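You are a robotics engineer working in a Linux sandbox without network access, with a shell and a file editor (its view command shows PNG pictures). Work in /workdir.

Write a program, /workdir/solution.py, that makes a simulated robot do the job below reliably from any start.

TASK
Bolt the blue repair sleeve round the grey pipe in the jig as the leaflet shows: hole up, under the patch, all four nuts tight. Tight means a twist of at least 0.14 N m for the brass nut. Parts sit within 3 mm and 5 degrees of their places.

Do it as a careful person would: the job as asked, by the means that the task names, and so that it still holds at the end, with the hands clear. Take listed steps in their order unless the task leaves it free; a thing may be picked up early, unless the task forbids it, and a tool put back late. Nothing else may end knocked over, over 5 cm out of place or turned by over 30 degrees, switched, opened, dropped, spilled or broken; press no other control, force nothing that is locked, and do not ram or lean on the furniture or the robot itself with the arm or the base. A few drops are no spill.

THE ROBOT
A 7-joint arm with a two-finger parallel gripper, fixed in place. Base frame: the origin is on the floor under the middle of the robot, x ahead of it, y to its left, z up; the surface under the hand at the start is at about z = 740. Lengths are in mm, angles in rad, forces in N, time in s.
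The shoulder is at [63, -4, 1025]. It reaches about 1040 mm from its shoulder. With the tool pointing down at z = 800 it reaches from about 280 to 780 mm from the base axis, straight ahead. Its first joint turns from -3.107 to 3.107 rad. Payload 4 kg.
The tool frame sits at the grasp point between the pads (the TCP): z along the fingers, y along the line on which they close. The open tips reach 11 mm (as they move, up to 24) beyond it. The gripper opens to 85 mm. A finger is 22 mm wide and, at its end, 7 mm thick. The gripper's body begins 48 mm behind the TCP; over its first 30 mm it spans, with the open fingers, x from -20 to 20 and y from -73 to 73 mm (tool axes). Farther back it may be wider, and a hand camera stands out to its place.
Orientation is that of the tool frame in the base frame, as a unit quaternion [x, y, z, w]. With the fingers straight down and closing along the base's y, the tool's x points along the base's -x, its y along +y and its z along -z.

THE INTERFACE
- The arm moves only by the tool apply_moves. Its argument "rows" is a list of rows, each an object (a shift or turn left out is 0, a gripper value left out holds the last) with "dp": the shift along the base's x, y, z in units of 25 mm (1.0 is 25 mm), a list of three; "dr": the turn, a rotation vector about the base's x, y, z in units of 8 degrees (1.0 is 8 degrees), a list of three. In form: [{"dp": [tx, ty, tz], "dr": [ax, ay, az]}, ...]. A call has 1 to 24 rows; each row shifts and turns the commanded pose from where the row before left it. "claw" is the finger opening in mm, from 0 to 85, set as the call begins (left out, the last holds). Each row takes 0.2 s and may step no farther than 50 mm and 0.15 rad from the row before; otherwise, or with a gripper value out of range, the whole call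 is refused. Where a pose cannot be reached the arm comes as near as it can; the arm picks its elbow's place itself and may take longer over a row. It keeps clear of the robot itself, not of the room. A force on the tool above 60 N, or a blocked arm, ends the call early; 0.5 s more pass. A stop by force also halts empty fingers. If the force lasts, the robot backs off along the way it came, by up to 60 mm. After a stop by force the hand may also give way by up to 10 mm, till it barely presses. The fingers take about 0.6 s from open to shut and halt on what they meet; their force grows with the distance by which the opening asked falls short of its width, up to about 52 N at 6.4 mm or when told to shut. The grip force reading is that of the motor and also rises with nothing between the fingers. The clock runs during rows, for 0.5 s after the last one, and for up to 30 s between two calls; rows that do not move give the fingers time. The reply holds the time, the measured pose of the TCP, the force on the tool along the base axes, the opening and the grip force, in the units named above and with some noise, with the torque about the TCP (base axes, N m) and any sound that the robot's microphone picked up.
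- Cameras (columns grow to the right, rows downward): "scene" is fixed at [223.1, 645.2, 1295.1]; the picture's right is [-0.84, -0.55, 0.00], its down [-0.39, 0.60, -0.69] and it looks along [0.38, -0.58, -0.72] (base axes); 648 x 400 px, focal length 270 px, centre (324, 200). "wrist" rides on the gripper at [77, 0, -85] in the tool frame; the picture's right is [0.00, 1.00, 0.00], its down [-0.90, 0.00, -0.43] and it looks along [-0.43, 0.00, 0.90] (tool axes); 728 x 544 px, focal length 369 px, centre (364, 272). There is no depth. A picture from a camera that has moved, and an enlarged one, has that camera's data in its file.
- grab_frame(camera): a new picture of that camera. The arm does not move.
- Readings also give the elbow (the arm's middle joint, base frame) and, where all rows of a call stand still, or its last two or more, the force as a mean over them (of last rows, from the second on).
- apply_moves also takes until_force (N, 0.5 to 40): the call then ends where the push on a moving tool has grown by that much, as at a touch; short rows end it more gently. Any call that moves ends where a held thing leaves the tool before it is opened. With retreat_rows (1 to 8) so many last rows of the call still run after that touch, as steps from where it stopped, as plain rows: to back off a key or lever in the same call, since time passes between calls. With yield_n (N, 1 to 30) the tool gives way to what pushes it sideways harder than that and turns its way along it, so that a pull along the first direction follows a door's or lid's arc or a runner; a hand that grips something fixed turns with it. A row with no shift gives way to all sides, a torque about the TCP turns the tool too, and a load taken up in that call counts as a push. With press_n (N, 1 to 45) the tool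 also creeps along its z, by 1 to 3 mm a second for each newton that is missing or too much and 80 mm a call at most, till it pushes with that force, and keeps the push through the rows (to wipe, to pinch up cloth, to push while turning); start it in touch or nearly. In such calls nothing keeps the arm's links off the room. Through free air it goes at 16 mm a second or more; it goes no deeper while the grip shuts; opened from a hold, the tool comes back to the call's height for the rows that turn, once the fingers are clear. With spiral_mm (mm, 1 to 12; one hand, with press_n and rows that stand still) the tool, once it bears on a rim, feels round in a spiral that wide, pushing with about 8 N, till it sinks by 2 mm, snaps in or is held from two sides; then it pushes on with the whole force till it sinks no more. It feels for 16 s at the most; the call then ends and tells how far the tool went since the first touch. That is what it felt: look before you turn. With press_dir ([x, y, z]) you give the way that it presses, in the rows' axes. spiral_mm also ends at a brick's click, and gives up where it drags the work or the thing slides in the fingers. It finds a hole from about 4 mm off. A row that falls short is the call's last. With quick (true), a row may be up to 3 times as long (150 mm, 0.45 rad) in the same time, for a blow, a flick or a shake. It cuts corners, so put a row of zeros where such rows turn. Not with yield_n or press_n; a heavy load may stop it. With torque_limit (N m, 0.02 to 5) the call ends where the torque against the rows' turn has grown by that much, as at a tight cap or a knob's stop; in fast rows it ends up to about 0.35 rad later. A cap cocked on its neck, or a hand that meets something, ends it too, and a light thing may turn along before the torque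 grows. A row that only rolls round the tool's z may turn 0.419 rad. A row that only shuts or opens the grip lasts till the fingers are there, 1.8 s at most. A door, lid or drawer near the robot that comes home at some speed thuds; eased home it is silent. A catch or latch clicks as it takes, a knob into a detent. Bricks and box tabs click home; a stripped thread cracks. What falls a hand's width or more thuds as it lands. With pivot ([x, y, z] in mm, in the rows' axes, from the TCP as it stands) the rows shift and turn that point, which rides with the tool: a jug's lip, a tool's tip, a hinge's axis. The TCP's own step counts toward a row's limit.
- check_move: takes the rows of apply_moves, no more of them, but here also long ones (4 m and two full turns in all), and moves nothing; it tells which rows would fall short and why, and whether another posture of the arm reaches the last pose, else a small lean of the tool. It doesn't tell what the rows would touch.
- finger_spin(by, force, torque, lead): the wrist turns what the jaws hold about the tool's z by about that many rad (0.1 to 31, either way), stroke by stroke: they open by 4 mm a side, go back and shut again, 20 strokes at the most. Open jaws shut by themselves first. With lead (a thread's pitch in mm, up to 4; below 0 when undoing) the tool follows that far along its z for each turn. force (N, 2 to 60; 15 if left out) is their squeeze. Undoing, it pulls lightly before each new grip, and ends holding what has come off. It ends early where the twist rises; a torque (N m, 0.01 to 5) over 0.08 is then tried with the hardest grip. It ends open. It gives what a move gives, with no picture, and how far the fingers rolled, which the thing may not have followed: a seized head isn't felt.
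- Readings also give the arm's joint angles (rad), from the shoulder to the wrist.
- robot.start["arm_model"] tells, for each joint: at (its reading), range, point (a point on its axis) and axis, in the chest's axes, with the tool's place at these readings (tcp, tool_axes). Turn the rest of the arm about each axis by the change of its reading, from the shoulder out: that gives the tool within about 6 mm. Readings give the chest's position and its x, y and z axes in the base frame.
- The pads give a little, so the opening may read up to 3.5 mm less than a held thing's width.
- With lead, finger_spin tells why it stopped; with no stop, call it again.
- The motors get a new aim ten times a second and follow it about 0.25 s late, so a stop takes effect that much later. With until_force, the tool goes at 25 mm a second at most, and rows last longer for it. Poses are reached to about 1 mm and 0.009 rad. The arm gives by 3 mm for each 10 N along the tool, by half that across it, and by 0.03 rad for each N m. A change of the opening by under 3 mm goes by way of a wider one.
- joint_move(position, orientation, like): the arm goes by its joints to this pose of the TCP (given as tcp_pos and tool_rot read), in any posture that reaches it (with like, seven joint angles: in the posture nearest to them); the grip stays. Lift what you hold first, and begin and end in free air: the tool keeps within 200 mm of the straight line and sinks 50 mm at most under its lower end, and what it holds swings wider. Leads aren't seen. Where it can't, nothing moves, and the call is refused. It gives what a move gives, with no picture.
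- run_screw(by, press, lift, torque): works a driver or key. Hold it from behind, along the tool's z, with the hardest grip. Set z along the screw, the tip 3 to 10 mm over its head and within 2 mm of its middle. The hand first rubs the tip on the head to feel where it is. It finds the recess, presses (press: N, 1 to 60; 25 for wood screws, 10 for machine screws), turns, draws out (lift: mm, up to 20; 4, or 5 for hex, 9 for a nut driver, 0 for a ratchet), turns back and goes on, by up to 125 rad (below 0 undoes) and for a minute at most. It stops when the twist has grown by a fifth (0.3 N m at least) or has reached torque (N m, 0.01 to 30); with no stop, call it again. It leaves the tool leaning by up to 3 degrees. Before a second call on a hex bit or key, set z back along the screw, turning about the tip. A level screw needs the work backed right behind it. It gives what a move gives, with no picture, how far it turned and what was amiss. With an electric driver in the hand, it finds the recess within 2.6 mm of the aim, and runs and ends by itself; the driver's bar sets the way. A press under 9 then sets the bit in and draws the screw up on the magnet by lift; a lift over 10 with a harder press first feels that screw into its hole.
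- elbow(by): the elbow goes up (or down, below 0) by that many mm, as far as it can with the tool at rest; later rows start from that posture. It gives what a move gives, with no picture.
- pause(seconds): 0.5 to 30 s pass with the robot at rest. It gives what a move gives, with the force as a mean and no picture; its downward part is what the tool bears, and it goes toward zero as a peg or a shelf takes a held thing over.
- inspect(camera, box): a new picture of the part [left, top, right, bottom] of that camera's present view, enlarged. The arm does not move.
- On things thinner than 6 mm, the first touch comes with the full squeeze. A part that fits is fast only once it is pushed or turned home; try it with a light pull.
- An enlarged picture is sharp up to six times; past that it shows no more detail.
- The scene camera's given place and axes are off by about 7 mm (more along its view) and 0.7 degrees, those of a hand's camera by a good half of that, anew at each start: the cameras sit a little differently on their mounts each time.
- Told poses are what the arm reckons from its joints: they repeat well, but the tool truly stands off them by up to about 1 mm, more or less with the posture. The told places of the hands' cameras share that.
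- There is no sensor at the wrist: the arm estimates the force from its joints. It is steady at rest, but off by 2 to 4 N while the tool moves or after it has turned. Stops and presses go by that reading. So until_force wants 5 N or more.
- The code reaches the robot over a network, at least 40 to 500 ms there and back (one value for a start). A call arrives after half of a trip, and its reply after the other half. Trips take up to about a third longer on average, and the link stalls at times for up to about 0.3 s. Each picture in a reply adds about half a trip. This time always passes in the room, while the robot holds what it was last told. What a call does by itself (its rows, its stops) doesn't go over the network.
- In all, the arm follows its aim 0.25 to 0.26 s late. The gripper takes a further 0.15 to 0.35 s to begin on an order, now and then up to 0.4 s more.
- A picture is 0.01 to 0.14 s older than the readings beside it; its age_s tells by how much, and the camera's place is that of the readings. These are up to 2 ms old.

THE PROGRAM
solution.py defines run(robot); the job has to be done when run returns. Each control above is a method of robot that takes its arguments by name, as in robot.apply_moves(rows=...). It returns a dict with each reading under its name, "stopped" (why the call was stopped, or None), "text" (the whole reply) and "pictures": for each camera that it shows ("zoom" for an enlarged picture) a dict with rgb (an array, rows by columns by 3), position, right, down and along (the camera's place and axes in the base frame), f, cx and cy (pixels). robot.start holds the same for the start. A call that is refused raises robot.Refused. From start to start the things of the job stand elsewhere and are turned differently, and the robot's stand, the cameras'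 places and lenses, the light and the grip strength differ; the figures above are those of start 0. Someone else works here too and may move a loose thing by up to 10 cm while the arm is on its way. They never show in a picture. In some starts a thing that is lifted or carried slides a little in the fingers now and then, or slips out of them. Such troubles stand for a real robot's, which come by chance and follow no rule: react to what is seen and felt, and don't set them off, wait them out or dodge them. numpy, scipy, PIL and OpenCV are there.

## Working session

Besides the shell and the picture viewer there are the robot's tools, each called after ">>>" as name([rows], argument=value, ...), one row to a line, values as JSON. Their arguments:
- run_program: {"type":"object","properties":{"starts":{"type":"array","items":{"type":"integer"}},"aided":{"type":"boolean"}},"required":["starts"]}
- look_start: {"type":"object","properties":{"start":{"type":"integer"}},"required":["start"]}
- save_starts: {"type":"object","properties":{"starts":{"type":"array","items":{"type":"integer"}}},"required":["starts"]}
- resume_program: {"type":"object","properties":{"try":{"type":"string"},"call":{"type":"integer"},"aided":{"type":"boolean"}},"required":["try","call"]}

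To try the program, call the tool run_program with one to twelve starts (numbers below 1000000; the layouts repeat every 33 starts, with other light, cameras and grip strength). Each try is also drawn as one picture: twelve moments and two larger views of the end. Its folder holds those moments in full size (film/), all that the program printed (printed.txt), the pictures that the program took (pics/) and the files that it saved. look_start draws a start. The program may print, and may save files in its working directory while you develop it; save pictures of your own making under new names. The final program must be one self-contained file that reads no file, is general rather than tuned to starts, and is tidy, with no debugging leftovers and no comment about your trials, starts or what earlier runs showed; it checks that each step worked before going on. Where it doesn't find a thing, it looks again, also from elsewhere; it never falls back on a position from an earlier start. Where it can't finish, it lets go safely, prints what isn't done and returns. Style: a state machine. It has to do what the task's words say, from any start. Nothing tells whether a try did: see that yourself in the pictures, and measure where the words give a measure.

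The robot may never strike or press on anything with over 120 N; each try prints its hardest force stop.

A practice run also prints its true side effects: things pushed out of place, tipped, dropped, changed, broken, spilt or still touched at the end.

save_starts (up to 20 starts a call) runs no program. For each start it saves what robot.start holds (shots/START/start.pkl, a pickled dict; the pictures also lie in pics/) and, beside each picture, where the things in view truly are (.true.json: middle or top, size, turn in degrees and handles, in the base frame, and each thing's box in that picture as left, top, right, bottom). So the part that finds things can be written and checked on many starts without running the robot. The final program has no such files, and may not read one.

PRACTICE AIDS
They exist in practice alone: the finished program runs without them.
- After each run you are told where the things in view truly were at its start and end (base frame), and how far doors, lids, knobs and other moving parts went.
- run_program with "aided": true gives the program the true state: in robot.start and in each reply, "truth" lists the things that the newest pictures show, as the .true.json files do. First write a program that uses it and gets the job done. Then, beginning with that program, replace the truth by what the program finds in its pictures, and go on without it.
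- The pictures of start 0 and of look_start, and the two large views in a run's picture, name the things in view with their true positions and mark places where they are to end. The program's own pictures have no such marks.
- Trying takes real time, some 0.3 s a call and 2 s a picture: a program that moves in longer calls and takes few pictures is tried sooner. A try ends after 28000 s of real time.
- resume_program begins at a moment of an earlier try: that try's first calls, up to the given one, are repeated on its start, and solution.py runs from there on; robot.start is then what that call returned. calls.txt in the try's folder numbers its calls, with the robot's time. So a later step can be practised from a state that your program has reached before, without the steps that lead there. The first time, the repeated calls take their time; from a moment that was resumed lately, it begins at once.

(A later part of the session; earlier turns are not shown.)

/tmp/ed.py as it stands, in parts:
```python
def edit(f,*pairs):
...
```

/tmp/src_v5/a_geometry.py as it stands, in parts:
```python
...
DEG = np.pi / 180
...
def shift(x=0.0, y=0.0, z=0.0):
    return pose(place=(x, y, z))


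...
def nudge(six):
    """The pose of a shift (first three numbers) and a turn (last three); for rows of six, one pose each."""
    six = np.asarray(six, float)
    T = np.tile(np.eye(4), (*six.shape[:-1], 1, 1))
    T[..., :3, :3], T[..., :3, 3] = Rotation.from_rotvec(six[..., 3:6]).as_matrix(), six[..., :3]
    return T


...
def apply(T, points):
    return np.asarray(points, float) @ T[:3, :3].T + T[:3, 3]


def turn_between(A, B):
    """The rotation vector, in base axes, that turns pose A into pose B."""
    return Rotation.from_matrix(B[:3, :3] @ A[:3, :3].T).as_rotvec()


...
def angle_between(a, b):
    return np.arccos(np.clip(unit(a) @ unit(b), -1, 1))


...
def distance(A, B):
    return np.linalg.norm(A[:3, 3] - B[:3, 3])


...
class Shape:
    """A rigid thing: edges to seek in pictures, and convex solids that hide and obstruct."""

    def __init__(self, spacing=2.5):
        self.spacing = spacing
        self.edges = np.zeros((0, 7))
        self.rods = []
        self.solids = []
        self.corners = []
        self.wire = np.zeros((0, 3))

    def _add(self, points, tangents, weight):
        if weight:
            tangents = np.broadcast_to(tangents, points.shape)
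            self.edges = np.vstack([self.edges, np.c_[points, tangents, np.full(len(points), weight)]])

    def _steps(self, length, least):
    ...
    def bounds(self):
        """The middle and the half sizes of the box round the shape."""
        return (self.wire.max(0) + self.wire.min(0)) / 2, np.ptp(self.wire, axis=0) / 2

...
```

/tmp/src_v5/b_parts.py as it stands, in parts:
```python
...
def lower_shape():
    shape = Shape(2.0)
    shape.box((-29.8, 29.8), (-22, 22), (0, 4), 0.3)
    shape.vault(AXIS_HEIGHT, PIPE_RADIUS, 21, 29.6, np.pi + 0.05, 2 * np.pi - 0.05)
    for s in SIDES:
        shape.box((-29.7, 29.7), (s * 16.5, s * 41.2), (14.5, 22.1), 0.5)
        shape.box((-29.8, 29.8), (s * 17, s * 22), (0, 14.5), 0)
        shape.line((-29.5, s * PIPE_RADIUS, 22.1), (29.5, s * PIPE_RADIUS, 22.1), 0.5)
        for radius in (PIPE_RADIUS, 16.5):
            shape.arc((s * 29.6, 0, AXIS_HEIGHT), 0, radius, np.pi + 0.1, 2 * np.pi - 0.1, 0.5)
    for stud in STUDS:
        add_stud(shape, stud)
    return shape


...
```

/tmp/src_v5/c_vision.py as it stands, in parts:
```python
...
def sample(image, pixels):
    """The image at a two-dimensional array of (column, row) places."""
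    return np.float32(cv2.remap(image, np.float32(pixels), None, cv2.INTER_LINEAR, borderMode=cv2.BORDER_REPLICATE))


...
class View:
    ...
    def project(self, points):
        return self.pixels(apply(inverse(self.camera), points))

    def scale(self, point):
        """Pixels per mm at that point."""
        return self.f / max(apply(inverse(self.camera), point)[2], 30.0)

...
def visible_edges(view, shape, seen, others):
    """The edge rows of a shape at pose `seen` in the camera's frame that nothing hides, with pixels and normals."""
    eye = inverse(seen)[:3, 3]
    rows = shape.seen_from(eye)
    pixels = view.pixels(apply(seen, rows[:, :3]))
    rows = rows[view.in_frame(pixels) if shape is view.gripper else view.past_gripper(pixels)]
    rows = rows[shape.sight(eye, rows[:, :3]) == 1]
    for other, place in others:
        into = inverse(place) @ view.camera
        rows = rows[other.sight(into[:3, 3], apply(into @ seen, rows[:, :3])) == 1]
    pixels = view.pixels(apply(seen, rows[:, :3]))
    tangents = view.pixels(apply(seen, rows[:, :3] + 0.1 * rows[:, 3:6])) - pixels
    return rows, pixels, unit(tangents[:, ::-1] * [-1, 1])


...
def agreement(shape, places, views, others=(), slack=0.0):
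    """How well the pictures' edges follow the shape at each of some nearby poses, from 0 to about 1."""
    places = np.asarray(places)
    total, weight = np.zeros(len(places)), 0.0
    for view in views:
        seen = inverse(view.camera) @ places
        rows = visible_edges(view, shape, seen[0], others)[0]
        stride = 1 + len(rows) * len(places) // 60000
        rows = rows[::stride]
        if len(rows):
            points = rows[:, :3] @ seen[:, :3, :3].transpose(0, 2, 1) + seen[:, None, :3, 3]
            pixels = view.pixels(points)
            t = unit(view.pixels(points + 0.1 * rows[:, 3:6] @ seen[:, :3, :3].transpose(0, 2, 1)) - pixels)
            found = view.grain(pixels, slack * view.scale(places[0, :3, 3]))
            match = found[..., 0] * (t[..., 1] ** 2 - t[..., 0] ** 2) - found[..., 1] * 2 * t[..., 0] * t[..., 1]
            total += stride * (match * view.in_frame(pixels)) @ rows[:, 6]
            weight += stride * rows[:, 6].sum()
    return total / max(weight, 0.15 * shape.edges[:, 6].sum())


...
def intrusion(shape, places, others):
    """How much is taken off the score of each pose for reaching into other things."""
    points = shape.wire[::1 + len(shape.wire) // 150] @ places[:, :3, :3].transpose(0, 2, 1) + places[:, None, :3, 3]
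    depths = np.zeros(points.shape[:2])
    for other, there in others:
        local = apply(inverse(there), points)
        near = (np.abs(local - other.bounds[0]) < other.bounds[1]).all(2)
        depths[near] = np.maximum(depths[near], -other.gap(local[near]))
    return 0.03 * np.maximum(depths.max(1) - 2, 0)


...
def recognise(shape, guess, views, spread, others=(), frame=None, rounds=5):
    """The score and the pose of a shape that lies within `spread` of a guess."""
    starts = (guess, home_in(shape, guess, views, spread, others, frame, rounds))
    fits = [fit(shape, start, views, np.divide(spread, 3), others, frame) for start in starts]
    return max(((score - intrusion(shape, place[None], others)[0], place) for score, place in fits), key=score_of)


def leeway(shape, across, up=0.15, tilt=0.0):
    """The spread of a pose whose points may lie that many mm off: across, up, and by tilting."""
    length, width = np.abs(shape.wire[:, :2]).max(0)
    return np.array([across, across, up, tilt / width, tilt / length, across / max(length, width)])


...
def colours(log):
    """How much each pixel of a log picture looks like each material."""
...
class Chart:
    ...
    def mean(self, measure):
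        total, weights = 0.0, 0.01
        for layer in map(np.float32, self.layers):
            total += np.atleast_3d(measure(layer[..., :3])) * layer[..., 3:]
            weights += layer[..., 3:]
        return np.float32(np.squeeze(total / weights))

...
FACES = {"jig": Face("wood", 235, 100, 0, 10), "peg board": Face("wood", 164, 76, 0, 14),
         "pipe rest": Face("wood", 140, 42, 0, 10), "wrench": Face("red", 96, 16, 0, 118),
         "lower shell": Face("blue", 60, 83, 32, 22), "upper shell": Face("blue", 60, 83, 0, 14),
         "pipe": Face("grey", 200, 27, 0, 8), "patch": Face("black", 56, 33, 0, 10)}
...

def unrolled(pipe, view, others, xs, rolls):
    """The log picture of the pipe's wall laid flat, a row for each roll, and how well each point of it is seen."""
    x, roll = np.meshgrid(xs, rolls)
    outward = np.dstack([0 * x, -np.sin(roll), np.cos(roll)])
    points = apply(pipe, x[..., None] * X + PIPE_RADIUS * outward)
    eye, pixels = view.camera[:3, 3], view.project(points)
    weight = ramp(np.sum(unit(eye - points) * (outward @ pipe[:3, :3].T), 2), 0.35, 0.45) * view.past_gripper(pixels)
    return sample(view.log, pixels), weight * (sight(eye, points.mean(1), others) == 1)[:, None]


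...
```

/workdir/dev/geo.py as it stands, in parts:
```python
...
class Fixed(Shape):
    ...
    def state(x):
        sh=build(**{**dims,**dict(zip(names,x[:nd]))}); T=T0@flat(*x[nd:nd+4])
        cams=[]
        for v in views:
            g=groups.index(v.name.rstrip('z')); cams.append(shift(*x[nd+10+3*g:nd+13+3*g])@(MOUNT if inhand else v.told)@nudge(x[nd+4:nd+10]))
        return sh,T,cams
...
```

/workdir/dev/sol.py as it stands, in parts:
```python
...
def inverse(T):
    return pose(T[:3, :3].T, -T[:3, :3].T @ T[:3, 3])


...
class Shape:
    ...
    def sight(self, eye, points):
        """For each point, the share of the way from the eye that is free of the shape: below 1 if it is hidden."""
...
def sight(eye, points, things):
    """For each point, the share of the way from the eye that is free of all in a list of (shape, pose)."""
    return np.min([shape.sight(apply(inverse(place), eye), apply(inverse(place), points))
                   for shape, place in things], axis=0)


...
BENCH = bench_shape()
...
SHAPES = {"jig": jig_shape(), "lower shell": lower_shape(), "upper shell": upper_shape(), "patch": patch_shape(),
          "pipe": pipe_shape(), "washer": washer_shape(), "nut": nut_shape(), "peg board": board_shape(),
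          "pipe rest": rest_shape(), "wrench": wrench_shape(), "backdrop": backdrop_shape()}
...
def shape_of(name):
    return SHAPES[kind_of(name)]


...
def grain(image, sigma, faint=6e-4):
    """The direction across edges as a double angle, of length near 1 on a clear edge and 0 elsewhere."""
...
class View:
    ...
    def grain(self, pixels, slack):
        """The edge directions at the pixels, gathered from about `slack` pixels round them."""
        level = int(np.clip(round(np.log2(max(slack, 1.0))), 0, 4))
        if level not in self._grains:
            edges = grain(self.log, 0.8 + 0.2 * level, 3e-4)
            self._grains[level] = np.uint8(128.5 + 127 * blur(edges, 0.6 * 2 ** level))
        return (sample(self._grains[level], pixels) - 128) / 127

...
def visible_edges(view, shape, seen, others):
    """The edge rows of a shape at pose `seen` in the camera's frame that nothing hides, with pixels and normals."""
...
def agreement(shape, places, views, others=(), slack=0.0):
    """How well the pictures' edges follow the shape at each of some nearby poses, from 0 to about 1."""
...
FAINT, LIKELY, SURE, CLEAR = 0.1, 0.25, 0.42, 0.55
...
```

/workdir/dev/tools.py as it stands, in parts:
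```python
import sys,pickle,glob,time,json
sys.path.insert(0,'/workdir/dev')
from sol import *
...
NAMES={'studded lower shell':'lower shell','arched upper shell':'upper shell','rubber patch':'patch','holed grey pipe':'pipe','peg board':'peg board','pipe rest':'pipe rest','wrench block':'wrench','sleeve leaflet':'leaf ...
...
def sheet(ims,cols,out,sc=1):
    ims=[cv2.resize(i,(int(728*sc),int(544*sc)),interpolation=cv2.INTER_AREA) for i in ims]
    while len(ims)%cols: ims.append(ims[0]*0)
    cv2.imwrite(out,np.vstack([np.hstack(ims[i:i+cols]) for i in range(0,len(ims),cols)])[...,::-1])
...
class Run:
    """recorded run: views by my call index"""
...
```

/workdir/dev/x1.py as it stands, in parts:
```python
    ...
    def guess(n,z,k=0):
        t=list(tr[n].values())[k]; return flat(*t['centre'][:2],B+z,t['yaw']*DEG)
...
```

```bash
cd /workdir/dev; export OMP_NUM_THREADS=1 OPENBLAS_NUM_THREADS=1
cat > /tmp/e1.py <<'E'
import sys; sys.path.insert(0,'/workdir/dev')
from ed import edit
edit('c_vision.py','def unrolled(pipe,','''def detect_tumbled(kind, guess, views, others):
    """The same for a large part at any tilt near a guess: trial poses are shaken down into its colour's outlines."""
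    shape, random, masks = SHAPES[kind], np.random.default_rng(0), []
    for view in views:
        zoom = 0.6 / view.scale(guess[:3, 3])
        small = cv2.resize(view.log, None, fx=zoom, fy=zoom, interpolation=cv2.INTER_AREA)
        masks.append(cv2.resize(colours(small)[FACES[kind].colour], None, fx=1 / zoom, fy=1 / zoom))

    def within(places):
        points = apply_each(places, shape.wire[::1 + len(shape.wire) // 150] - shape.bounds[0])
        return sum(sample(mask, view.project(points)).mean(1) for mask, view in zip(masks, views))

    places = shift(*apply(guess, shape.bounds[0])) @ nudge(random.normal(0, 4, (400, 6)))
    for size in np.geomspace(1, 0.1, 80):
        trials = places @ nudge(random.normal(0, size, (400, 6)) * np.repeat([5, 0.3], 3))
        places = np.where((within(trials) > within(places))[:, None, None], trials, places)
    tried = []
    for place in places[np.argsort(-within(places))] @ shift(*-shape.bounds[0]):
        if len(tried) < 6 and all(angle_between(place[:3, 2], other[:3, 2]) > 15 * DEG for other in tried):
            tried.append(place)
            yield recognise(shape, place, views, leeway(shape, 4, 4, 4), others, rounds=8)


def unrolled(pipe,''',
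'''shape.wire[::1 + len(shape.wire) // 150] @ places[:, :3, :3].transpose(0, 2, 1) + places[:, None, :3, 3]''','''apply_each(places, shape.wire[::1 + len(shape.wire) // 150])''',
'''rows[:, :3] @ seen[:, :3, :3].transpose(0, 2, 1) + seen[:, None, :3, 3]''','''apply_each(seen, rows[:, :3])''')
edit('a_geometry.py','def turn_between(','''def apply_each(poses, points):
    return points @ poses[:, :3, :3].transpose(0, 2, 1) + poses[:, None, :3, 3]


def turn_between(''')
E
python3 /tmp/e1.py; ../build.sh
cat > t_tum.py <<'E'
from tools import *
ims=[]
for d in sys.argv[1:]:
    r=Run(d); places=r.state['places']; level=r.state['level']
    for ns,name,T,sc in r.state['fits']:
        if len(ns)==3 and name in('patch','lower shell','upper shell') and (sc<CLEAR or T[2,2]<.95):
            vs=[r.view(n) for n in ns]
            pl=[x for x in r.state['notes'] if x[1]<=ns[0]][-1][2]['places'] or places
            others=[(BENCH,shift(z=level))]+[(shape_of(k),p) for k,p in pl.items() if k not in(name,'backdrop') and distance(p,T)<220]
            tr=[t for v in vs for t in v.truth if NAMES.get(t['name'])==name][:1]
            t=time.time(); f=list(detect_tumbled(name,T,vs,others)); s,P=max(f,key=score_of)
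            print(d,ns[-1],name,round(sc,2),np.array([x[0] for x in f]),apply(P,SHAPES[name].bounds[0]).round(),round(angle_between(P[:3,2],Z)/DEG),[(x['centre'],x['tilt']) for x in tr],round(time.time()-t,1),flush=True)
E
timeout 500 python3 t_tum.py 014_start176
```

```text
014_start176 116 patch 0.21 [-0.18 -0.42 -0.04  0.01  0.17  0.14] [229. 168. 770.] 91 [([484.0, 209.0, 766.0], 115)] 1.7
014_start176 126 patch 0.29 [-0.06 -0.27 -0.08  0.48 -0.01  0.26] [484. 209. 765.] 116 [([484.0, 209.0, 766.0], 115)] 2.6
014_start176 134 patch 0.29 [ 0.    0.11  0.39 -0.11 -0.18  0.06] [485. 209. 766.] 114 [([484.0, 209.0, 766.0], 115)] 2.5
014_start176 162 patch 0.28 [-0.06  0.49  0.06 -0.07  0.15  0.31] [484. 209. 765.] 116 [([484.0, 209.0, 766.0], 115)] 2.6
014_start176 170 patch 0.27 [-0.05 -0.14  0.46  0.   -0.01 -0.  ] [485. 209. 765.] 116 [([484.0, 209.0, 766.0], 115)] 2.5
014_start176 176 patch 0.24 [-0.14  0.22 -0.04 -0.15 -0.53  0.05] [638. 731. 750.] 110 [([484.0, 209.0, 766.0], 115)] 1.4
014_start176 188 patch 0.25 [ 0.44 -0.31  0.3   0.34  0.16  0.13] [193. 126. 777.] 98 [([484.0, 209.0, 766.0], 115)] 1.5
014_start176 198 patch 0.27 [-0.13 -0.14 -0.14  0.46 -0.02 -0.29] [484. 209. 765.] 116 [([484.0, 209.0, 766.0], 115)] 2.4
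014_start176 206 patch 0.26 [ 0.03  0.45 -0.07  0.05  0.03  0.28] [484. 209. 765.] 116 [([484.0, 209.0, 766.0], 115)] 2.6
014_start176 232 patch 0.23 [-0.14  0.43  0.06 -0.04 -0.01 -0.23] [484. 209. 765.] 116 [([484.0, 209.0, 766.0], 115)] 2.5
014_start176 240 patch 0.29 [-0.13  0.43 -0.15 -0.03 -0.24  0.1 ] [485. 209. 765.] 116 [([484.0, 209.0, 766.0], 115)] 2.5
014_start176 248 patch 0.28 [-0.01 -0.19  0.09  0.48 -0.05  0.23] [484. 209. 765.] 116 [([484.0, 209.0, 766.0], 115)] 2.6
014_start176 264 patch 0.29 [-0.    0.02  0.28 -0.09  0.33 -0.12] [484. 211. 767.] 105 [([484.0, 209.0, 766.0], 115)] 2.5
014_start176 272 patch 0.33 [ 0.01 -0.23  0.12  0.26  0.13 -0.24] [483. 210. 764.] 121 [([484.0, 209.0, 766.0], 115)] 2.4
014_start176 280 patch 0.31 [ 0.1  -0.16  0.03  0.36 -0.58  0.16] [485. 210. 766.] 115 [([484.0, 209.0, 766.0], 115)] 2.4
014_start176 306 patch 0.27 [-0.23 -0.05  0.03  0.45  0.01 -0.25] [484. 209. 766.] 116 [([484.0, 209.0, 766.0], 115)] 2.5
014_start176 312 patch 0.2 [0.12 0.04 0.06 0.06 0.08 0.12] [685. 730. 801.] 74 [([484.0, 209.0, 766.0], 115)] 1.4
014_start176 320 patch 0.26 [-0.01 -0.14 -0.05  0.23 -0.15 -0.09] [484. 209. 765.] 117 [([484.0, 209.0, 766.0], 115)] 2.4
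```

```bash
cd /workdir/dev; export OMP_NUM_THREADS=1 OPENBLAS_NUM_THREADS=1; sed -n 110,230p ../src/a_geometry.py
cat > /tmp/m.py <<'E'
import sys; sys.path.insert(0,'/workdir/dev')
from tools import *
r=Run('014_start176'); ims=[];ms=[]
for ns,name,T,sc in r.state['fits']:
    if ns[-1]==126:
        for n in ns:
            v=r.view(n); zoom=.6/v.scale(T[:3,3]); small=cv2.resize(v.log,None,fx=zoom,fy=zoom,interpolation=cv2.INTER_AREA)
            m=cv2.resize(colours(small)['black'],None,fx=1/zoom,fy=1/zoom); ims.append(v.rgb); ms.append(np.uint8(np.dstack([m]*3)*255))
sheet(ims+ms,3,'/workdir/pics/m.png',.5)
E
python3 /tmp/m.py
```

```text
    def _add(self, points, tangents, weight):
        if weight:
            tangents = np.broadcast_to(tangents, points.shape)
            self.edges = np.vstack([self.edges, np.c_[points, tangents, np.full(len(points), weight)]])

    def _steps(self, length, least):
        count = max(least, int(length / self.spacing))
        return (np.arange(count)[:, None] + 0.5) / count

    def line(self, a, b, weight=1.0):
        a, b = np.array(a, float), np.array(b, float)
        self._add(a + self._steps(np.linalg.norm(b - a), 1) * (b - a), unit(b - a), weight)

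    def arc(self, centre, axis, radius, start=0.0, end=2 * np.pi, weight=1.0):
        u, v = np.eye(3)[(axis + 1) % 3], np.eye(3)[(axis + 2) % 3]
        a = start + self._steps(radius * (end - start), 16) * (end - start)
        self._add(centre + radius * (np.cos(a) * u + np.sin(a) * v), np.cos(a) * v - np.sin(a) * u, weight)

    def prism(self, outline, axis, low, high, weight=1.0):
        """A convex outline, given in the two axes that follow `axis`, drawn out along it."""
        rings = [np.roll(np.c_[np.full(len(outline), h), outline], axis, axis=1).astype(float) for h in (low, high)]
        corners = np.vstack(rings)
        along = np.eye(3)[axis]
        normals = np.vstack([unit(np.cross(np.roll(rings[0], -1, 0) - rings[0], along)), along, along])
        anchors = np.vstack([rings[0], rings[0][0], rings[1][0]])
        normals *= np.sign(np.sum(normals * (anchors - corners.mean(0)), 1))[:, None]
        self.solids.append((normals, np.sum(normals * anchors, 1)))
        self.corners.append(corners)
        wire = [self.wire, corners]
        for i in range(len(outline)):
            for a, b in [(rings[0][i], rings[1][i])] + [(ring[i - 1], ring[i]) for ring in rings]:
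                self.line(a, b, weight)
                wire.append(np.linspace(a, b, int(np.linalg.norm(b - a) / 5) + 2)[1:-1])
        self.wire = np.vstack(wire)

    def box(self, xs, ys, zs, weight=1.0):
        self.prism([(xs[0], ys[0]), (xs[1], ys[0]), (xs[1], ys[1]), (xs[0], ys[1])], 2, *zs, weight)

    def rod(self, centre, axis, low, high, radius, weight=1.0):
        """A round bar; its outline depends on where it is seen from."""
        a = np.arange(12) * np.pi / 6
        self.prism(np.add(centre, radius * np.c_[np.cos(a), np.sin(a)]), axis, low, high, 0)
        self.outline(centre, axis, low, high, radius, weight)

    def outline(self, centre, axis, low, high, radius, weight=1.0, above=-np.inf):
        heights = low + self._steps(high - low, 2) * (high - low)
        spine = np.roll(np.c_[heights, np.tile(centre, (len(heights), 1))], axis, axis=1)
        if weight:
            self.rods.append((spine, np.eye(3)[axis], radius, weight, above))

    def vault(self, height, inner, outer, half_length, start, end):
        """The solids of a curved wall round a line along x."""
        cuts = np.linspace(start, end, 7)
        for a, b in zip(cuts, cuts[1:]):
            rim = [(inner + 0.5, a), (outer, a), (outer, b), (inner + 0.5, b)]
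            self.prism([(r * np.cos(t), height + r * np.sin(t)) for r, t in rim], 0, -half_length, half_length, 0)

    def seen_from(self, eye):
        """Rows of point, tangent and weight: all edges, and the outlines that an eye sees."""
        rows = [self.edges]
        for spine, along, radius, weight, above in self.rods:
            out = eye - spine[0]
            out = out - along * (out @ along)
            cosine = min(radius / np.linalg.norm(out), 1.0)
            for side in (-1, 1):
                offset = radius * (cosine * unit(out) + side * np.sqrt(1 - cosine ** 2) * np.cross(along, unit(out)))
                if spine[0, 2] + offset[2] > above:
                    rows.append(np.c_[spine + offset, np.tile([*along, weight], (len(spine), 1))])
        return np.vstack(rows)

    def sight(self, eye, points):
        """For each point, the share of the way from the eye that is free of the shape: below 1 if it is hidden."""
        free = np.ones(len(points))
        rays = points - eye
        for normals, offsets in self.solids:
            rate = rays @ normals.T + 1e-9
            t = (offsets - 0.3 - normals @ eye) / rate
            enter = np.where(rate < 0, t, 0).max(1, initial=0)
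            free = np.minimum(free, np.where(enter < np.where(rate > 0, t, 1).min(1, initial=1), enter, 1))
        return free

    def gap(self, points):
        """How far each point is outside the shape, at the least; below zero inside it."""
        return np.min([(points @ normals.T - offsets).max(1) for normals, offsets in self.solids], axis=0)

    @cached_property
    def bounds(self):
        """The middle and the half sizes of the box round the shape."""
        return (self.wire.max(0) + self.wire.min(0)) / 2, np.ptp(self.wire, axis=0) / 2

    def nearest(self, other, place, limit):
        """The least gap to the edges of another shape at a pose in this one's frame, or the limit if that is less."""
        (middle, half), (its_middle, its_half) = self.bounds, other.bounds
        if (np.abs(apply(place, its_middle) - middle) > half + limit + np.abs(place[:3, :3]) @ its_half).any():
            return limit
        points = apply(place, other.wire)
        points = points[(np.abs(points - middle) < half + limit).all(1)]
        return min(self.gap(points).min(), limit) if len(points) else limit


def sight(eye, points, things):
    """For each point, the share of the way from the eye that is free of all in a list of (shape, pose)."""
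    return np.min([shape.sight(apply(inverse(place), eye), apply(inverse(place), points))
                   for shape, place in things], axis=0)


def lowest(things):
    return min((apply(place, shape.wire)[:, 2].min() for shape, place in things), default=np.inf)


def clearance(movers, others, limit):
    """The least gap between two lists of (shape, pose), or the limit if that is less."""
    least = limit
    for (shape, place), (other, there) in product(movers, others):
        into = inverse(there) @ place
        least = min(least, other.nearest(shape, into, limit), shape.nearest(other, inverse(into), limit))
        if least < 0:
            break
    return least
```

View /workdir/pics/m.png

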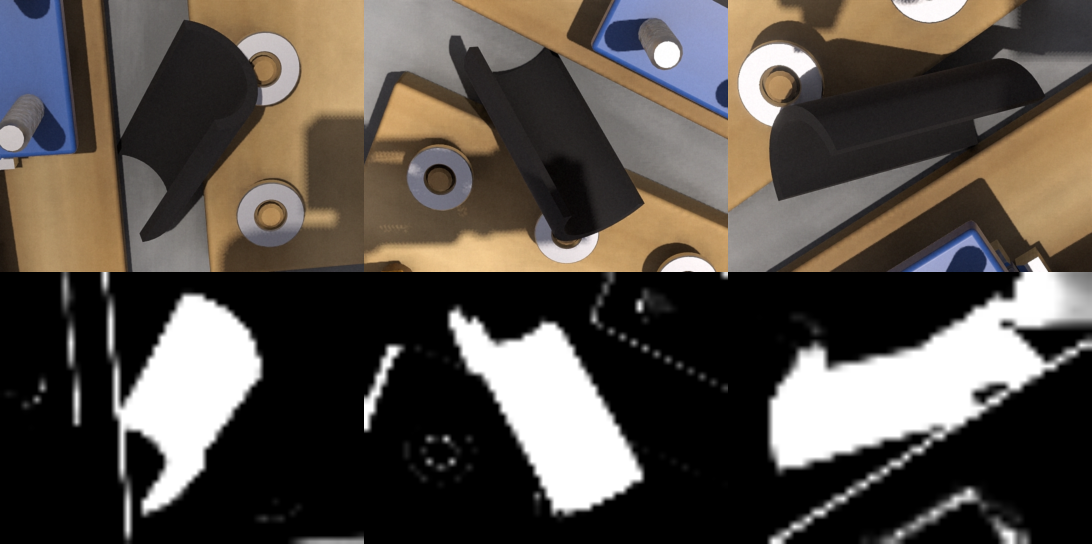

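```bash
cd /workdir/dev; export OMP_NUM_THREADS=1 OPENBLAS_NUM_THREADS=1
cat > /tmp/e1.py <<'E'
import sys; sys.path.insert(0,'/workdir/dev')
from ed import edit
edit('c_vision.py',('    tried = []\n    for place in places[np.argsort(-within','\n\ndef unrolled'),'''    places = sorted(places[np.argsort(-within(places))[:150]] @ shift(*-shape.bounds[0]),
                    key=lambda place: -agreement(shape, [place], views, others, 1.0)[0])
    return [recognise(shape, place, views, leeway(shape, 4, 4, 4), others, rounds=8) for place in places[:5]]
''')
E
python3 /tmp/e1.py; ../build.sh
timeout 500 python3 t_tum.py 014_start176 > /tmp/o1 &
cat > t_sil.py <<'E'
from tools import *
import sol
_ve=sol.visible_edges; W=[1.0]
def ve(view,shape,seen,others):
    rows,px,nm=_ve(view,shape,seen,others)
    if shape is SHAPES['patch'] and len(rows):
        eye=inverse(seen)[:3,3]; rows=rows.copy(); rows[shape.sight(eye,2*rows[:,:3]-eye)<1,6]*=W[0]
    return rows,px,nm
sol.visible_edges=ve
for d in sorted(glob.glob('/workdir/runs/01[1-4]_*')):
    try: r=Run(d); level=r.state['level']
    except Exception as e: continue
    out=[]
    for ns,name,T,sc in r.state['fits']:
        if name=='patch':
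            vs=[r.view(n) for n in ns]
            nt=[x for x in r.state['notes'] if x[1]<=ns[0]][-1][2]; pl=nt.get('places') or {}
            others=[(BENCH,shift(z=level))]+[(shape_of(k),p) for k,p in pl.items() if k not in(name,'backdrop') and distance(p,T)<220]
            s=[]
            for W[0] in (1,.0): s.append(agreement(SHAPES[name],[T],vs,others)[0])
            out.append(f"{'S' if abs(T[2,3]-level-32.4)<1 else ''}{'t' if T[2,2]<.9 else ''}{s[0]*100:.0f}/{s[1]*100:.0f}")
    print(d[-12:],*out,flush=True)
E
timeout 550 python3 t_sil.py; wait; cat /tmp/o1
```

```text
/011_start66 51/51 53/53 82/82 80/80 75/75 S68/68
/011_start68 56/58 78/78 81/81 80/80 70/70 S60/60
/011_start69 69/72 70/70 66/66 65/68 S65/71 S71/71
/011_start74 65/65 72/72 78/78 83/83 71/71 S67/67 64/65
/011_start75 60/61
/011_start76 63/64 78/78 80/80 36/38 t34/33 t30/32 37/39 29/31 t29/33 33/35 t36/40 23/24 43/45 t30/39 t29/36 35/36 24/25 23/24 38/40 t39/45 37/39 26/28 28/30 40/42 t26/32 37/39 t29/25 t29/33 38/40 t40/43 t35/40
/011_start78 56/58 67/70 84/84 80/80 82/82 75/75 S67/67 60/61
/011_start82 60/63 83/83 79/79 79/79 72/72 S65/65
/011_start83 56/57 74/74 77/77 74/74 68/68 S68/68
/011_start84 49/49 67/67 75/75 74/74 65/65 S67/67
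012_start101 56/57 4/4 24/26 51/52 79/79 76/76 79/79 74/74 S60/60
012_start102 61/61 63/63 68/69 69/67 S68/68 S66/66
012_start107 63/65 84/84 83/83 85/85 81/81 S55/55 S54/56
012_start108 60/62 78/78 82/82 80/80 83/83 S61/61
012_start109 68/69 80/80 83/83 83/83 t35/35 t29/29 t35/35 t30/33 t22/23 t31/33 t31/31 t47/46 t72/72 t67/67 t64/64 t58/62 t81/81 t74/72 68/75 34/32 69/70 66/67 71/74 68/73 S70/74 S65/66 60/61 58/58
012_start111 60/63 80/80 83/83 82/82 78/78 S60/60
012_start113 64/66 6/6 12/10 68/70 79/79 t16/17 57/57 77/77 74/74 72/72 68/68 S55/55
012_start116 71/71 79/79 73/73 81/81 74/74 S53/53
012_start117 66/67 79/79 78/78 78/78 79/79 S66/66
/012_start99 64/64 77/77 t20/23 67/67 81/81 72/72 79/79 73/73 S52/52
013_start132 62/62 75/75 76/76 76/76 69/69 S52/52
013_start133 62/63 76/76 77/77 78/78 76/76 S65/65 64/64
013_start134 62/63 81/81 76/76 79/79 78/78 S68/68
013_start138 67/69 55/55 1/1 62/65 81/81 81/81 81/81 75/75 S53/53
013_start141 61/63 82/82 83/83 81/81 78/78 S67/67
013_start144 54/53 59/59 83/83 81/81 74/74 S50/50
013_start146 64/68 64/64 72/72 73/73 66/66 S52/52
013_start148 49/51 84/84 81/81 80/80 71/71 S59/59
014_start165 65/66 56/56 82/82 82/82 80/80 S66/66
014_start166 64/65 77/77 85/85 86/86 77/77 S73/73
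014_start168 64/66 60/60 57/61 65/63 S70/69 S57/57
014_start170 64/65 80/80 77/77 78/78 73/73 S65/65 62/64
014_start172 t33/35 59/61 79/79 83/83 84/84 80/80 S55/55
014_start176 60/61 78/78 81/81 t21/23 t29/32 t29/38 t28/32 t27/30 t24/25 t25/25 t27/29 t26/30 t23/29 t29/31 t28/31 29/31 t33/36 t34/37 t27/29 St20/23 t29/31
014_start178 60/61 84/84 76/76 77/77 72/72 S57/57
014_start180 66/68 72/72 77/77 76/76 77/77 82/82 81/81 79/79 82/82 75/75 S61/61
014_start184 64/64 76/76 79/79 81/81 70/70 S50/50
014_start185 60/60 77/77 73/73 77/77 72/72 S53/53 59/60
014_start176 116 patch 0.21 [ 0.25  0.15 -0.24  0.17  0.14] [232. 166. 778.] 93 [([484.0, 209.0, 766.0], 115)] 2.0
014_start176 126 patch 0.29 [ 0.3   0.48  0.48  0.09 -0.1 ] [484. 209. 765.] 116 [([484.0, 209.0, 766.0], 115)] 3.5
014_start176 134 patch 0.29 [0.44 0.42 0.44 0.42 0.34] [485. 209. 766.] 116 [([484.0, 209.0, 766.0], 115)] 3.4
014_start176 162 patch 0.28 [0.48 0.49 0.49 0.32 0.48] [484. 209. 765.] 116 [([484.0, 209.0, 766.0], 115)] 3.4
014_start176 170 patch 0.27 [0.46 0.46 0.46 0.46 0.46] [485. 209. 765.] 116 [([484.0, 209.0, 766.0], 115)] 3.4
014_start176 176 patch 0.24 [-0.25 -0.32 -0.32 -0.11 -0.14] [638. 710. 744.] 58 [([484.0, 209.0, 766.0], 115)] 1.6
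014_start176 188 patch 0.25 [ 0.44  0.19 -0.31  0.06  0.14] [193. 126. 777.] 98 [([484.0, 209.0, 766.0], 115)] 2.0
014_start176 198 patch 0.27 [0.46 0.4  0.46 0.26 0.45] [484. 209. 765.] 116 [([484.0, 209.0, 766.0], 115)] 3.5
014_start176 206 patch 0.26 [0.45 0.45 0.45 0.45 0.46] [484. 209. 765.] 116 [([484.0, 209.0, 766.0], 115)] 3.8
014_start176 232 patch 0.23 [0.25 0.43 0.42 0.43 0.41] [484. 209. 765.] 116 [([484.0, 209.0, 766.0], 115)] 3.4
014_start176 240 patch 0.29 [0.43 0.43 0.43 0.43 0.43] [485. 209. 765.] 116 [([484.0, 209.0, 766.0], 115)] 3.2
014_start176 248 patch 0.28 [0.48 0.48 0.48 0.37 0.48] [484. 209. 765.] 116 [([484.0, 209.0, 766.0], 115)] 3.3
014_start176 264 patch 0.29 [0.42 0.42 0.42 0.44 0.4 ] [484. 209. 766.] 116 [([484.0, 209.0, 766.0], 115)] 3.3
014_start176 272 patch 0.33 [0.34 0.34 0.34 0.04 0.16] [485. 210. 767.] 115 [([484.0, 209.0, 766.0], 115)] 3.3
014_start176 280 patch 0.31 [ 0.35 -0.05 -0.05  0.09 -0.01] [485. 210. 766.] 115 [([484.0, 209.0, 766.0], 115)] 3.2
014_start176 306 patch 0.27 [0.48 0.48 0.37 0.46 0.21] [484. 209. 765.] 116 [([484.0, 209.0, 766.0], 115)] 3.2
014_start176 312 patch 0.2 [0.27 0.17 0.21 0.28 0.14] [675. 743. 790.] 110 [([484.0, 209.0, 766.0], 115)] 1.7
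014_start176 320 patch 0.26 [0.39 0.41 0.39 0.41 0.23] [485. 209. 766.] 115 [([484.0, 209.0, 766.0], 115)] 3.3
```

```bash
cd /workdir/dev; export OMP_NUM_THREADS=1 OPENBLAS_NUM_THREADS=1
cat > /tmp/m.py <<'E'
import sys; sys.path.insert(0,'/workdir/dev')
from tools import *
r=Run('014_start176'); ims=[];ms=[]
for ns,name,T,sc in r.state['fits']:
    if ns[-1] in(126,188):
        vs=[r.view(n) for n in ns]; pl=r.state['places']
        others=[(BENCH,shift(z=r.state['level']))]+[(shape_of(k),p) for k,p in pl.items() if k not in(name,'backdrop') and distance(p,T)<220]
        s,P=max(detect_tumbled(name,T,vs,others),key=score_of); sh=SHAPES[name]
        for v in vs:
            seen=inverse(v.camera)@P; rows,px,nm=visible_edges(v,sh,seen,others); eye=inverse(seen)[:3,3]; inner=sh.sight(eye,2*rows[:,:3]-eye)<1
            f=v.grain(px[None],0)[0]; m=f[:,0]*(nm[:,0]**2-nm[:,1]**2)+f[:,1]*2*nm[:,0]*nm[:,1]
            print(agreement(sh,[P],[v],others),m@rows[:,6]/rows[:,6].sum(),m[~inner]@rows[~inner,6]/rows[~inner,6].sum(),inner.mean())
            im=v.rgb.copy()
            for p,i in zip(px,inner): cv2.circle(im,tuple(np.round(p*16).astype(int).tolist()),24,(0,255,0) if i else (255,0,0),-1,cv2.LINE_AA,4)
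            ims.append(im)
sheet(ims+ms,3,'/workdir/pics/m.png',.75)
E
python3 /tmp/m.py
```

```text
[0.47] 0.46671648370176994 0.6259277869030436 0.33793103448275863
[0.48] 0.48283721372846145 0.6491991366164013 0.3472222222222222
[0.5] 0.5035409900461671 0.6676326665517471 0.3829787234042553
[0.58] 0.5839835802322186 0.5839835802322187 0.0Traceback (most recent call last):
  File "/tmp/m.py", line 11, in <module>
    f=v.grain(px[None],0)[0]; m=f[:,0]*(nm[:,0]**2-nm[:,1]**2)+f[:,1]*2*nm[:,0]*nm[:,1]
      ~~~~~~~^^^^^^^^^^^^
  File "/workdir/dev/sol.py", line 576, in grain
    return (sample(self._grains[level], pixels) - 128) / 127
            ~~~~~~^^^^^^^^^^^^^^^^^^^^^^^^^^^^^
  File "/workdir/dev/sol.py", line 493, in sample
    return np.float32(cv2.remap(image, np.float32(pixels), None, cv2.INTER_LINEAR, borderMode=cv2.BORDER_REPLICATE))
                      ~~~~~~~~~^^^^^^^^^^^^^^^^^^^^^^^^^^^^^^^^^^^^^^^^^^^^^^^^^^^^^^^^^^^^^^^^^^^^^^^^^^^^^^^^^^^^
cv2.error: OpenCV(4.12.0) /io/opencv/modules/imgproc/src/imgwarp.cpp:1703: error: (-215:Assertion failed) !_map1.empty() in function 'remap'
```

View /workdir/pics/m.png

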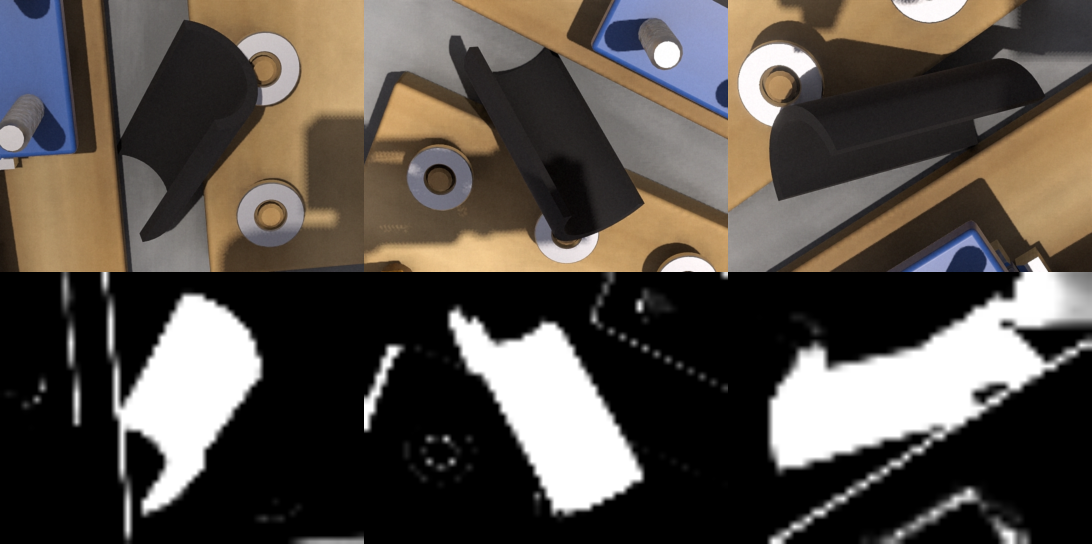

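```bash
cd /workdir/dev; export OMP_NUM_THREADS=1 OPENBLAS_NUM_THREADS=1
cat > /tmp/e1.py <<'E'
import sys; sys.path.insert(0,'/workdir/dev')
from ed import edit
edit('a_geometry.py','''    """A rigid thing: edges to seek in pictures, and convex solids that hide and obstruct."""

    def __init__(self, spacing=2.5):
        self.spacing = spacing
''','''    """A rigid thing: edges to seek in pictures, and convex solids that hide and obstruct.

    `relief` tells how well an edge shows against the thing itself.
    """

    def __init__(self, spacing=2.5, relief=1.0):
        self.spacing, self.relief = spacing, relief
''')
edit('b_parts.py','''    shape = Shape(2.0)
    rim = 0.112''','''    shape = Shape(2.0, relief=0.25)
    rim = 0.112''')
edit('c_vision.py','''    rows = rows[shape.sight(eye, rows[:, :3]) == 1]
''','''    rows = rows[shape.sight(eye, rows[:, :3]) == 1]
    if shape.relief < 1:
        rows[shape.sight(eye, 2 * rows[:, :3] - eye) < 1, 6] *= shape.relief
''')
E
python3 /tmp/e1.py; ../build.sh
timeout 550 python3 t_tum.py 011_start76 012_start109 013_start133 > /tmp/o1 &
timeout 550 python3 t_tum.py 014_start176 014_start172 012_start111 012_start108 011_start74 011_start83 012_start113 012_start101; wait; cat /tmp/o1
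```

```text
014_start176 116 patch 0.21 [ 0.27  0.17  0.21  0.15 -0.22] [232. 166. 778.] 95 [([484.0, 209.0, 766.0], 115)] 1.8
014_start176 126 patch 0.29 [0.6  0.59 0.6  0.14 0.59] [484. 209. 765.] 116 [([484.0, 209.0, 766.0], 115)] 3.0
014_start176 134 patch 0.29 [0.56 0.56 0.56 0.38 0.56] [485. 209. 765.] 116 [([484.0, 209.0, 766.0], 115)] 3.1
014_start176 162 patch 0.28 [0.59 0.59 0.59 0.59 0.39] [484. 209. 765.] 116 [([484.0, 209.0, 766.0], 115)] 3.2
014_start176 170 patch 0.27 [0.57 0.57 0.57 0.57 0.57] [485. 209. 765.] 116 [([484.0, 209.0, 766.0], 115)] 3.1
014_start176 176 patch 0.24 [-0.2  -0.24 -0.24 -0.24 -0.15] [640. 730. 747.] 57 [([484.0, 209.0, 766.0], 115)] 1.5
014_start176 188 patch 0.25 [ 0.34  0.24 -0.3   0.09  0.16] [192. 126. 774.] 96 [([484.0, 209.0, 766.0], 115)] 1.8
014_start176 198 patch 0.27 [0.57 0.57 0.57 0.39 0.3 ] [484. 209. 765.] 116 [([484.0, 209.0, 766.0], 115)] 3.1
014_start176 206 patch 0.26 [0.56 0.56 0.56 0.01 0.56] [484. 209. 765.] 116 [([484.0, 209.0, 766.0], 115)] 3.3
014_start176 232 patch 0.23 [0.51 0.51 0.51 0.51 0.51] [484. 209. 765.] 116 [([484.0, 209.0, 766.0], 115)] 3.3
014_start176 240 patch 0.29 [0.52 0.52 0.52 0.52 0.52] [485. 209. 765.] 116 [([484.0, 209.0, 766.0], 115)] 3.2
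014_start176 248 patch 0.28 [0.58 0.58 0.58 0.58 0.58] [484. 209. 765.] 116 [([484.0, 209.0, 766.0], 115)] 3.1
014_start176 264 patch 0.29 [0.54 0.54 0.54 0.54 0.37] [484. 209. 766.] 116 [([484.0, 209.0, 766.0], 115)] 3.1
014_start176 272 patch 0.33 [0.42 0.42 0.42 0.13 0.04] [484. 209. 766.] 116 [([484.0, 209.0, 766.0], 115)] 3.1
014_start176 280 patch 0.31 [-0.01  0.45  0.01  0.09  0.13] [484. 209. 765.] 116 [([484.0, 209.0, 766.0], 115)] 3.1
014_start176 306 patch 0.27 [0.59 0.59 0.39 0.39 0.59] [484. 209. 765.] 116 [([484.0, 209.0, 766.0], 115)] 3.2
014_start176 312 patch 0.2 [0.3  0.18 0.33 0.05 0.23] [676. 743. 790.] 109 [([484.0, 209.0, 766.0], 115)] 1.6
014_start176 320 patch 0.26 [0.49 0.49 0.49 0.47 0.28] [484. 209. 766.] 116 [([484.0, 209.0, 766.0], 115)] 3.2
014_start172 58 patch 0.33 [ 0.05 -0.07  0.21  0.01  0.13] [562. 180. 764.] 61 [([485.0, 555.0, 748.0], 0)] 3.1
011_start74 105 lower shell 0.63 [ 0.26  0.1   0.15 -0.17 -0.23] [511. 212. 768.] 170 [([508.0, 211.0, 779.0], 18)] 6.1
011_start74 210 upper shell 0.01 [-0.24 -0.1   0.1  -0.13  0.06] [453.  31. 780.] 89 [([433.0, 39.0, 750.0], 0)] 3.9
012_start113 79 lower shell 0.49 [-0.26 -0.87  0.18 -0.34 -0.09] [522.  94. 762.] 179 [([523.0, 94.0, 766.0], 0)] 5.6
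012_start113 160 patch 0.12 [ 0.1   0.26 -0.88 -0.2  -0.  ] [443. 418. 761.] 78 [([432.0, 421.0, 748.0], 0)] 2.8
012_start113 190 patch 0.16 [0.82 0.39 0.68 0.72 0.5 ] [434. 361. 787.] 93 [([439.0, 356.0, 748.0], 0)] 2.2
012_start113 247 upper shell 0.23 [-0.13 -1.2  -0.8  -0.47 -1.07] [630.  66. 773.] 68 [([633.0, 72.0, 750.0], 0)] 3.8
012_start101 197 patch 0.24 [0.36 0.   0.2  0.21 0.22] [351. 381. 760.] 133 [([470.0, 310.0, 748.0], 0)] 1.9
011_start76 148 patch 0.36 [-0.86 -0.61 -0.5  -0.33 -0.28] [468. 477. 749.] 41 [([468.0, 475.0, 747.0], 166)] 2.8
011_start76 156 patch 0.33 [-0.38  0.09 -0.43 -0.55 -0.36] [473. 472. 764.] 73 [([468.0, 475.0, 747.0], 166)] 2.9
011_start76 164 patch 0.3 [-0.02 -0.58 -0.59 -0.33 -0.42] [471. 469. 763.] 73 [([468.0, 475.0, 747.0], 166)] 2.9
011_start76 192 patch 0.36 [-0.64 -0.23 -0.31 -0.3  -0.27] [463. 478. 753.] 49 [([468.0, 475.0, 747.0], 166)] 3.0
011_start76 200 patch 0.28 [-0.2  -0.17 -0.14 -0.19 -0.17] [472. 472. 756.] 53 [([468.0, 475.0, 747.0], 166)] 2.9
011_start76 208 patch 0.28 [-0.17 -0.18 -0.27 -0.25 -0.29] [468. 472. 756.] 45 [([468.0, 475.0, 747.0], 166)] 2.8
011_start76 220 patch 0.33 [-0.3  -0.35 -0.53 -0.46 -0.41] [463. 479. 753.] 56 [([468.0, 475.0, 747.0], 166)] 2.9
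011_start76 226 patch 0.35 [-0.33 -0.24 -0.33 -0.7  -0.25] [465. 480. 755.] 66 [([468.0, 475.0, 747.0], 166)] 2.9
011_start76 232 patch 0.22 [-0.52 -0.45 -0.44 -0.23 -0.29] [471. 482. 750.] 42 [([468.0, 475.0, 747.0], 166)] 3.0
011_start76 258 patch 0.42 [-0.35 -0.43 -0.51 -0.33 -0.34] [466. 474. 749.] 48 [([468.0, 475.0, 747.0], 166)] 3.0
011_start76 266 patch 0.29 [-0.2  -0.36 -0.25 -0.28 -0.25] [473. 468. 757.] 67 [([468.0, 475.0, 747.0], 166)] 2.9
011_start76 274 patch 0.28 [-0.5  -0.25 -0.16 -0.07 -0.41] [465. 475. 757.] 57 [([468.0, 475.0, 747.0], 166)] 2.9
011_start76 286 patch 0.34 [-0.69 -0.45 -0.4  -0.39 -0.31] [468. 477. 751.] 41 [([468.0, 475.0, 747.0], 166)] 3.0
011_start76 292 patch 0.23 [-0.21 -0.27 -0.22 -0.08 -0.14] [476. 472. 761.] 58 [([468.0, 475.0, 747.0], 166)] 2.9
011_start76 298 patch 0.22 [-0.37 -0.19 -0.09 -0.31 -0.03] [475. 471. 765.] 77 [([468.0, 475.0, 747.0], 166)] 3.0
011_start76 324 patch 0.37 [-0.39 -0.57 -0.5  -0.37 -0.3 ] [463. 478. 754.] 49 [([468.0, 475.0, 747.0], 166)] 3.0
011_start76 332 patch 0.37 [-0.4  -0.26 -0.36 -0.44 -0.5 ] [469. 476. 752.] 48 [([468.0, 475.0, 747.0], 166)] 2.9
011_start76 346 patch 0.36 [-0.92 -0.96 -0.29 -0.34 -0.62] [463. 479. 752.] 53 [([468.0, 475.0, 747.0], 166)] 2.9
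011_start76 354 patch 0.25 [-0.25 -0.14 -0.11 -0.55 -0.21] [469. 474. 753.] 44 [([468.0, 475.0, 747.0], 166)] 3.1
011_start76 362 patch 0.28 [-0.13 -0.08 -0.17 -0.15 -0.18] [468. 472. 755.] 52 [([468.0, 475.0, 747.0], 166)] 3.1
011_start76 390 patch 0.39 [-0.23 -0.18 -0.28 -0.67 -0.75] [475. 476. 759.] 66 [([468.0, 475.0, 747.0], 166)] 3.3
011_start76 398 patch 0.25 [-0.34 -0.34 -0.32 -0.27 -0.39] [468. 476. 752.] 51 [([468.0, 475.0, 747.0], 166)] 3.1
011_start76 412 patch 0.37 [-0.31 -0.35 -0.25 -0.54 -0.33] [469. 473. 750.] 53 [([468.0, 475.0, 747.0], 166)] 3.3
011_start76 418 patch 0.28 [-0.19 -0.48 -0.36 -0.25 -0.28] [475. 470. 758.] 76 [([468.0, 475.0, 747.0], 166)] 3.2
011_start76 424 patch 0.28 [-0.35 -0.19 -0.25 -0.36 -0.27] [465. 477. 752.] 43 [([468.0, 475.0, 747.0], 166)] 3.0
011_start76 450 patch 0.37 [-0.62 -0.34 -0.42 -0.2  -0.21] [467. 476. 754.] 38 [([468.0, 475.0, 747.0], 166)] 3.1
011_start76 458 patch 0.38 [-0.17 -0.24 -0.14 -0.34 -0.46] [459. 475. 762.] 67 [([468.0, 475.0, 747.0], 166)] 3.2
011_start76 466 patch 0.33 [-0.42 -0.36 -0.42 -0.33 -0.58] [474. 472. 755.] 69 [([468.0, 475.0, 747.0], 166)] 3.2
012_start109 146 patch 0.35 [-0.58 -0.08 -0.63 -0.43  0.12] [543. 461. 765.] 76 [([550.0, 455.0, 756.0], 161)] 3.1
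012_start109 152 patch 0.28 [-0.12 -0.52 -0.27 -0.57  0.06] [542. 464. 764.] 70 [([550.0, 455.0, 756.0], 161)] 3.2
012_start109 160 patch 0.35 [-0.42  0.08 -0.06 -0.4  -0.56] [538. 458. 767.] 85 [([550.0, 455.0, 756.0], 161)] 3.2
012_start109 186 patch 0.3 [-0.39 -0.63 -0.47 -0.44 -0.58] [542. 462. 749.] 77 [([550.0, 455.0, 756.0], 161)] 3.1
012_start109 194 patch 0.22 [ 0.33  0.09 -0.29  0.19  0.15] [552. 457. 756.] 133 [([550.0, 455.0, 756.0], 161)] 3.3
012_start109 200 patch 0.31 [ 0.1  -0.55 -0.48 -0.37 -0.26] [540. 453. 766.] 79 [([550.0, 455.0, 756.0], 161)] 3.2
012_start109 214 patch 0.31 [-0.58 -0.49 -0.11 -0.48 -0.43] [541. 464. 757.] 82 [([550.0, 455.0, 756.0], 161)] 3.3
012_start109 220 patch 0.47 [-0.09 -0.24 -0.45 -0.55 -0.44] [542. 464. 758.] 78 [([550.0, 455.0, 756.0], 161)] 3.2
012_start109 254 patch 0.58 [0.62 0.62 0.62 0.62 0.62] [409. 445. 768.] 90 [([408.0, 445.0, 768.0], 90)] 3.2
012_start109 325 upper shell 0.66 [-0.16 -0.4  -0.56 -0.6  -0.42] [570. 328. 774.] 77 [([566.0, 321.0, 774.0], 34)] 5.3
012_start109 345 upper shell 0.66 [-0.63 -0.39 -0.29 -0.33 -0.3 ] [571. 326. 770.] 86 [([566.0, 321.0, 774.0], 35)] 5.4
```

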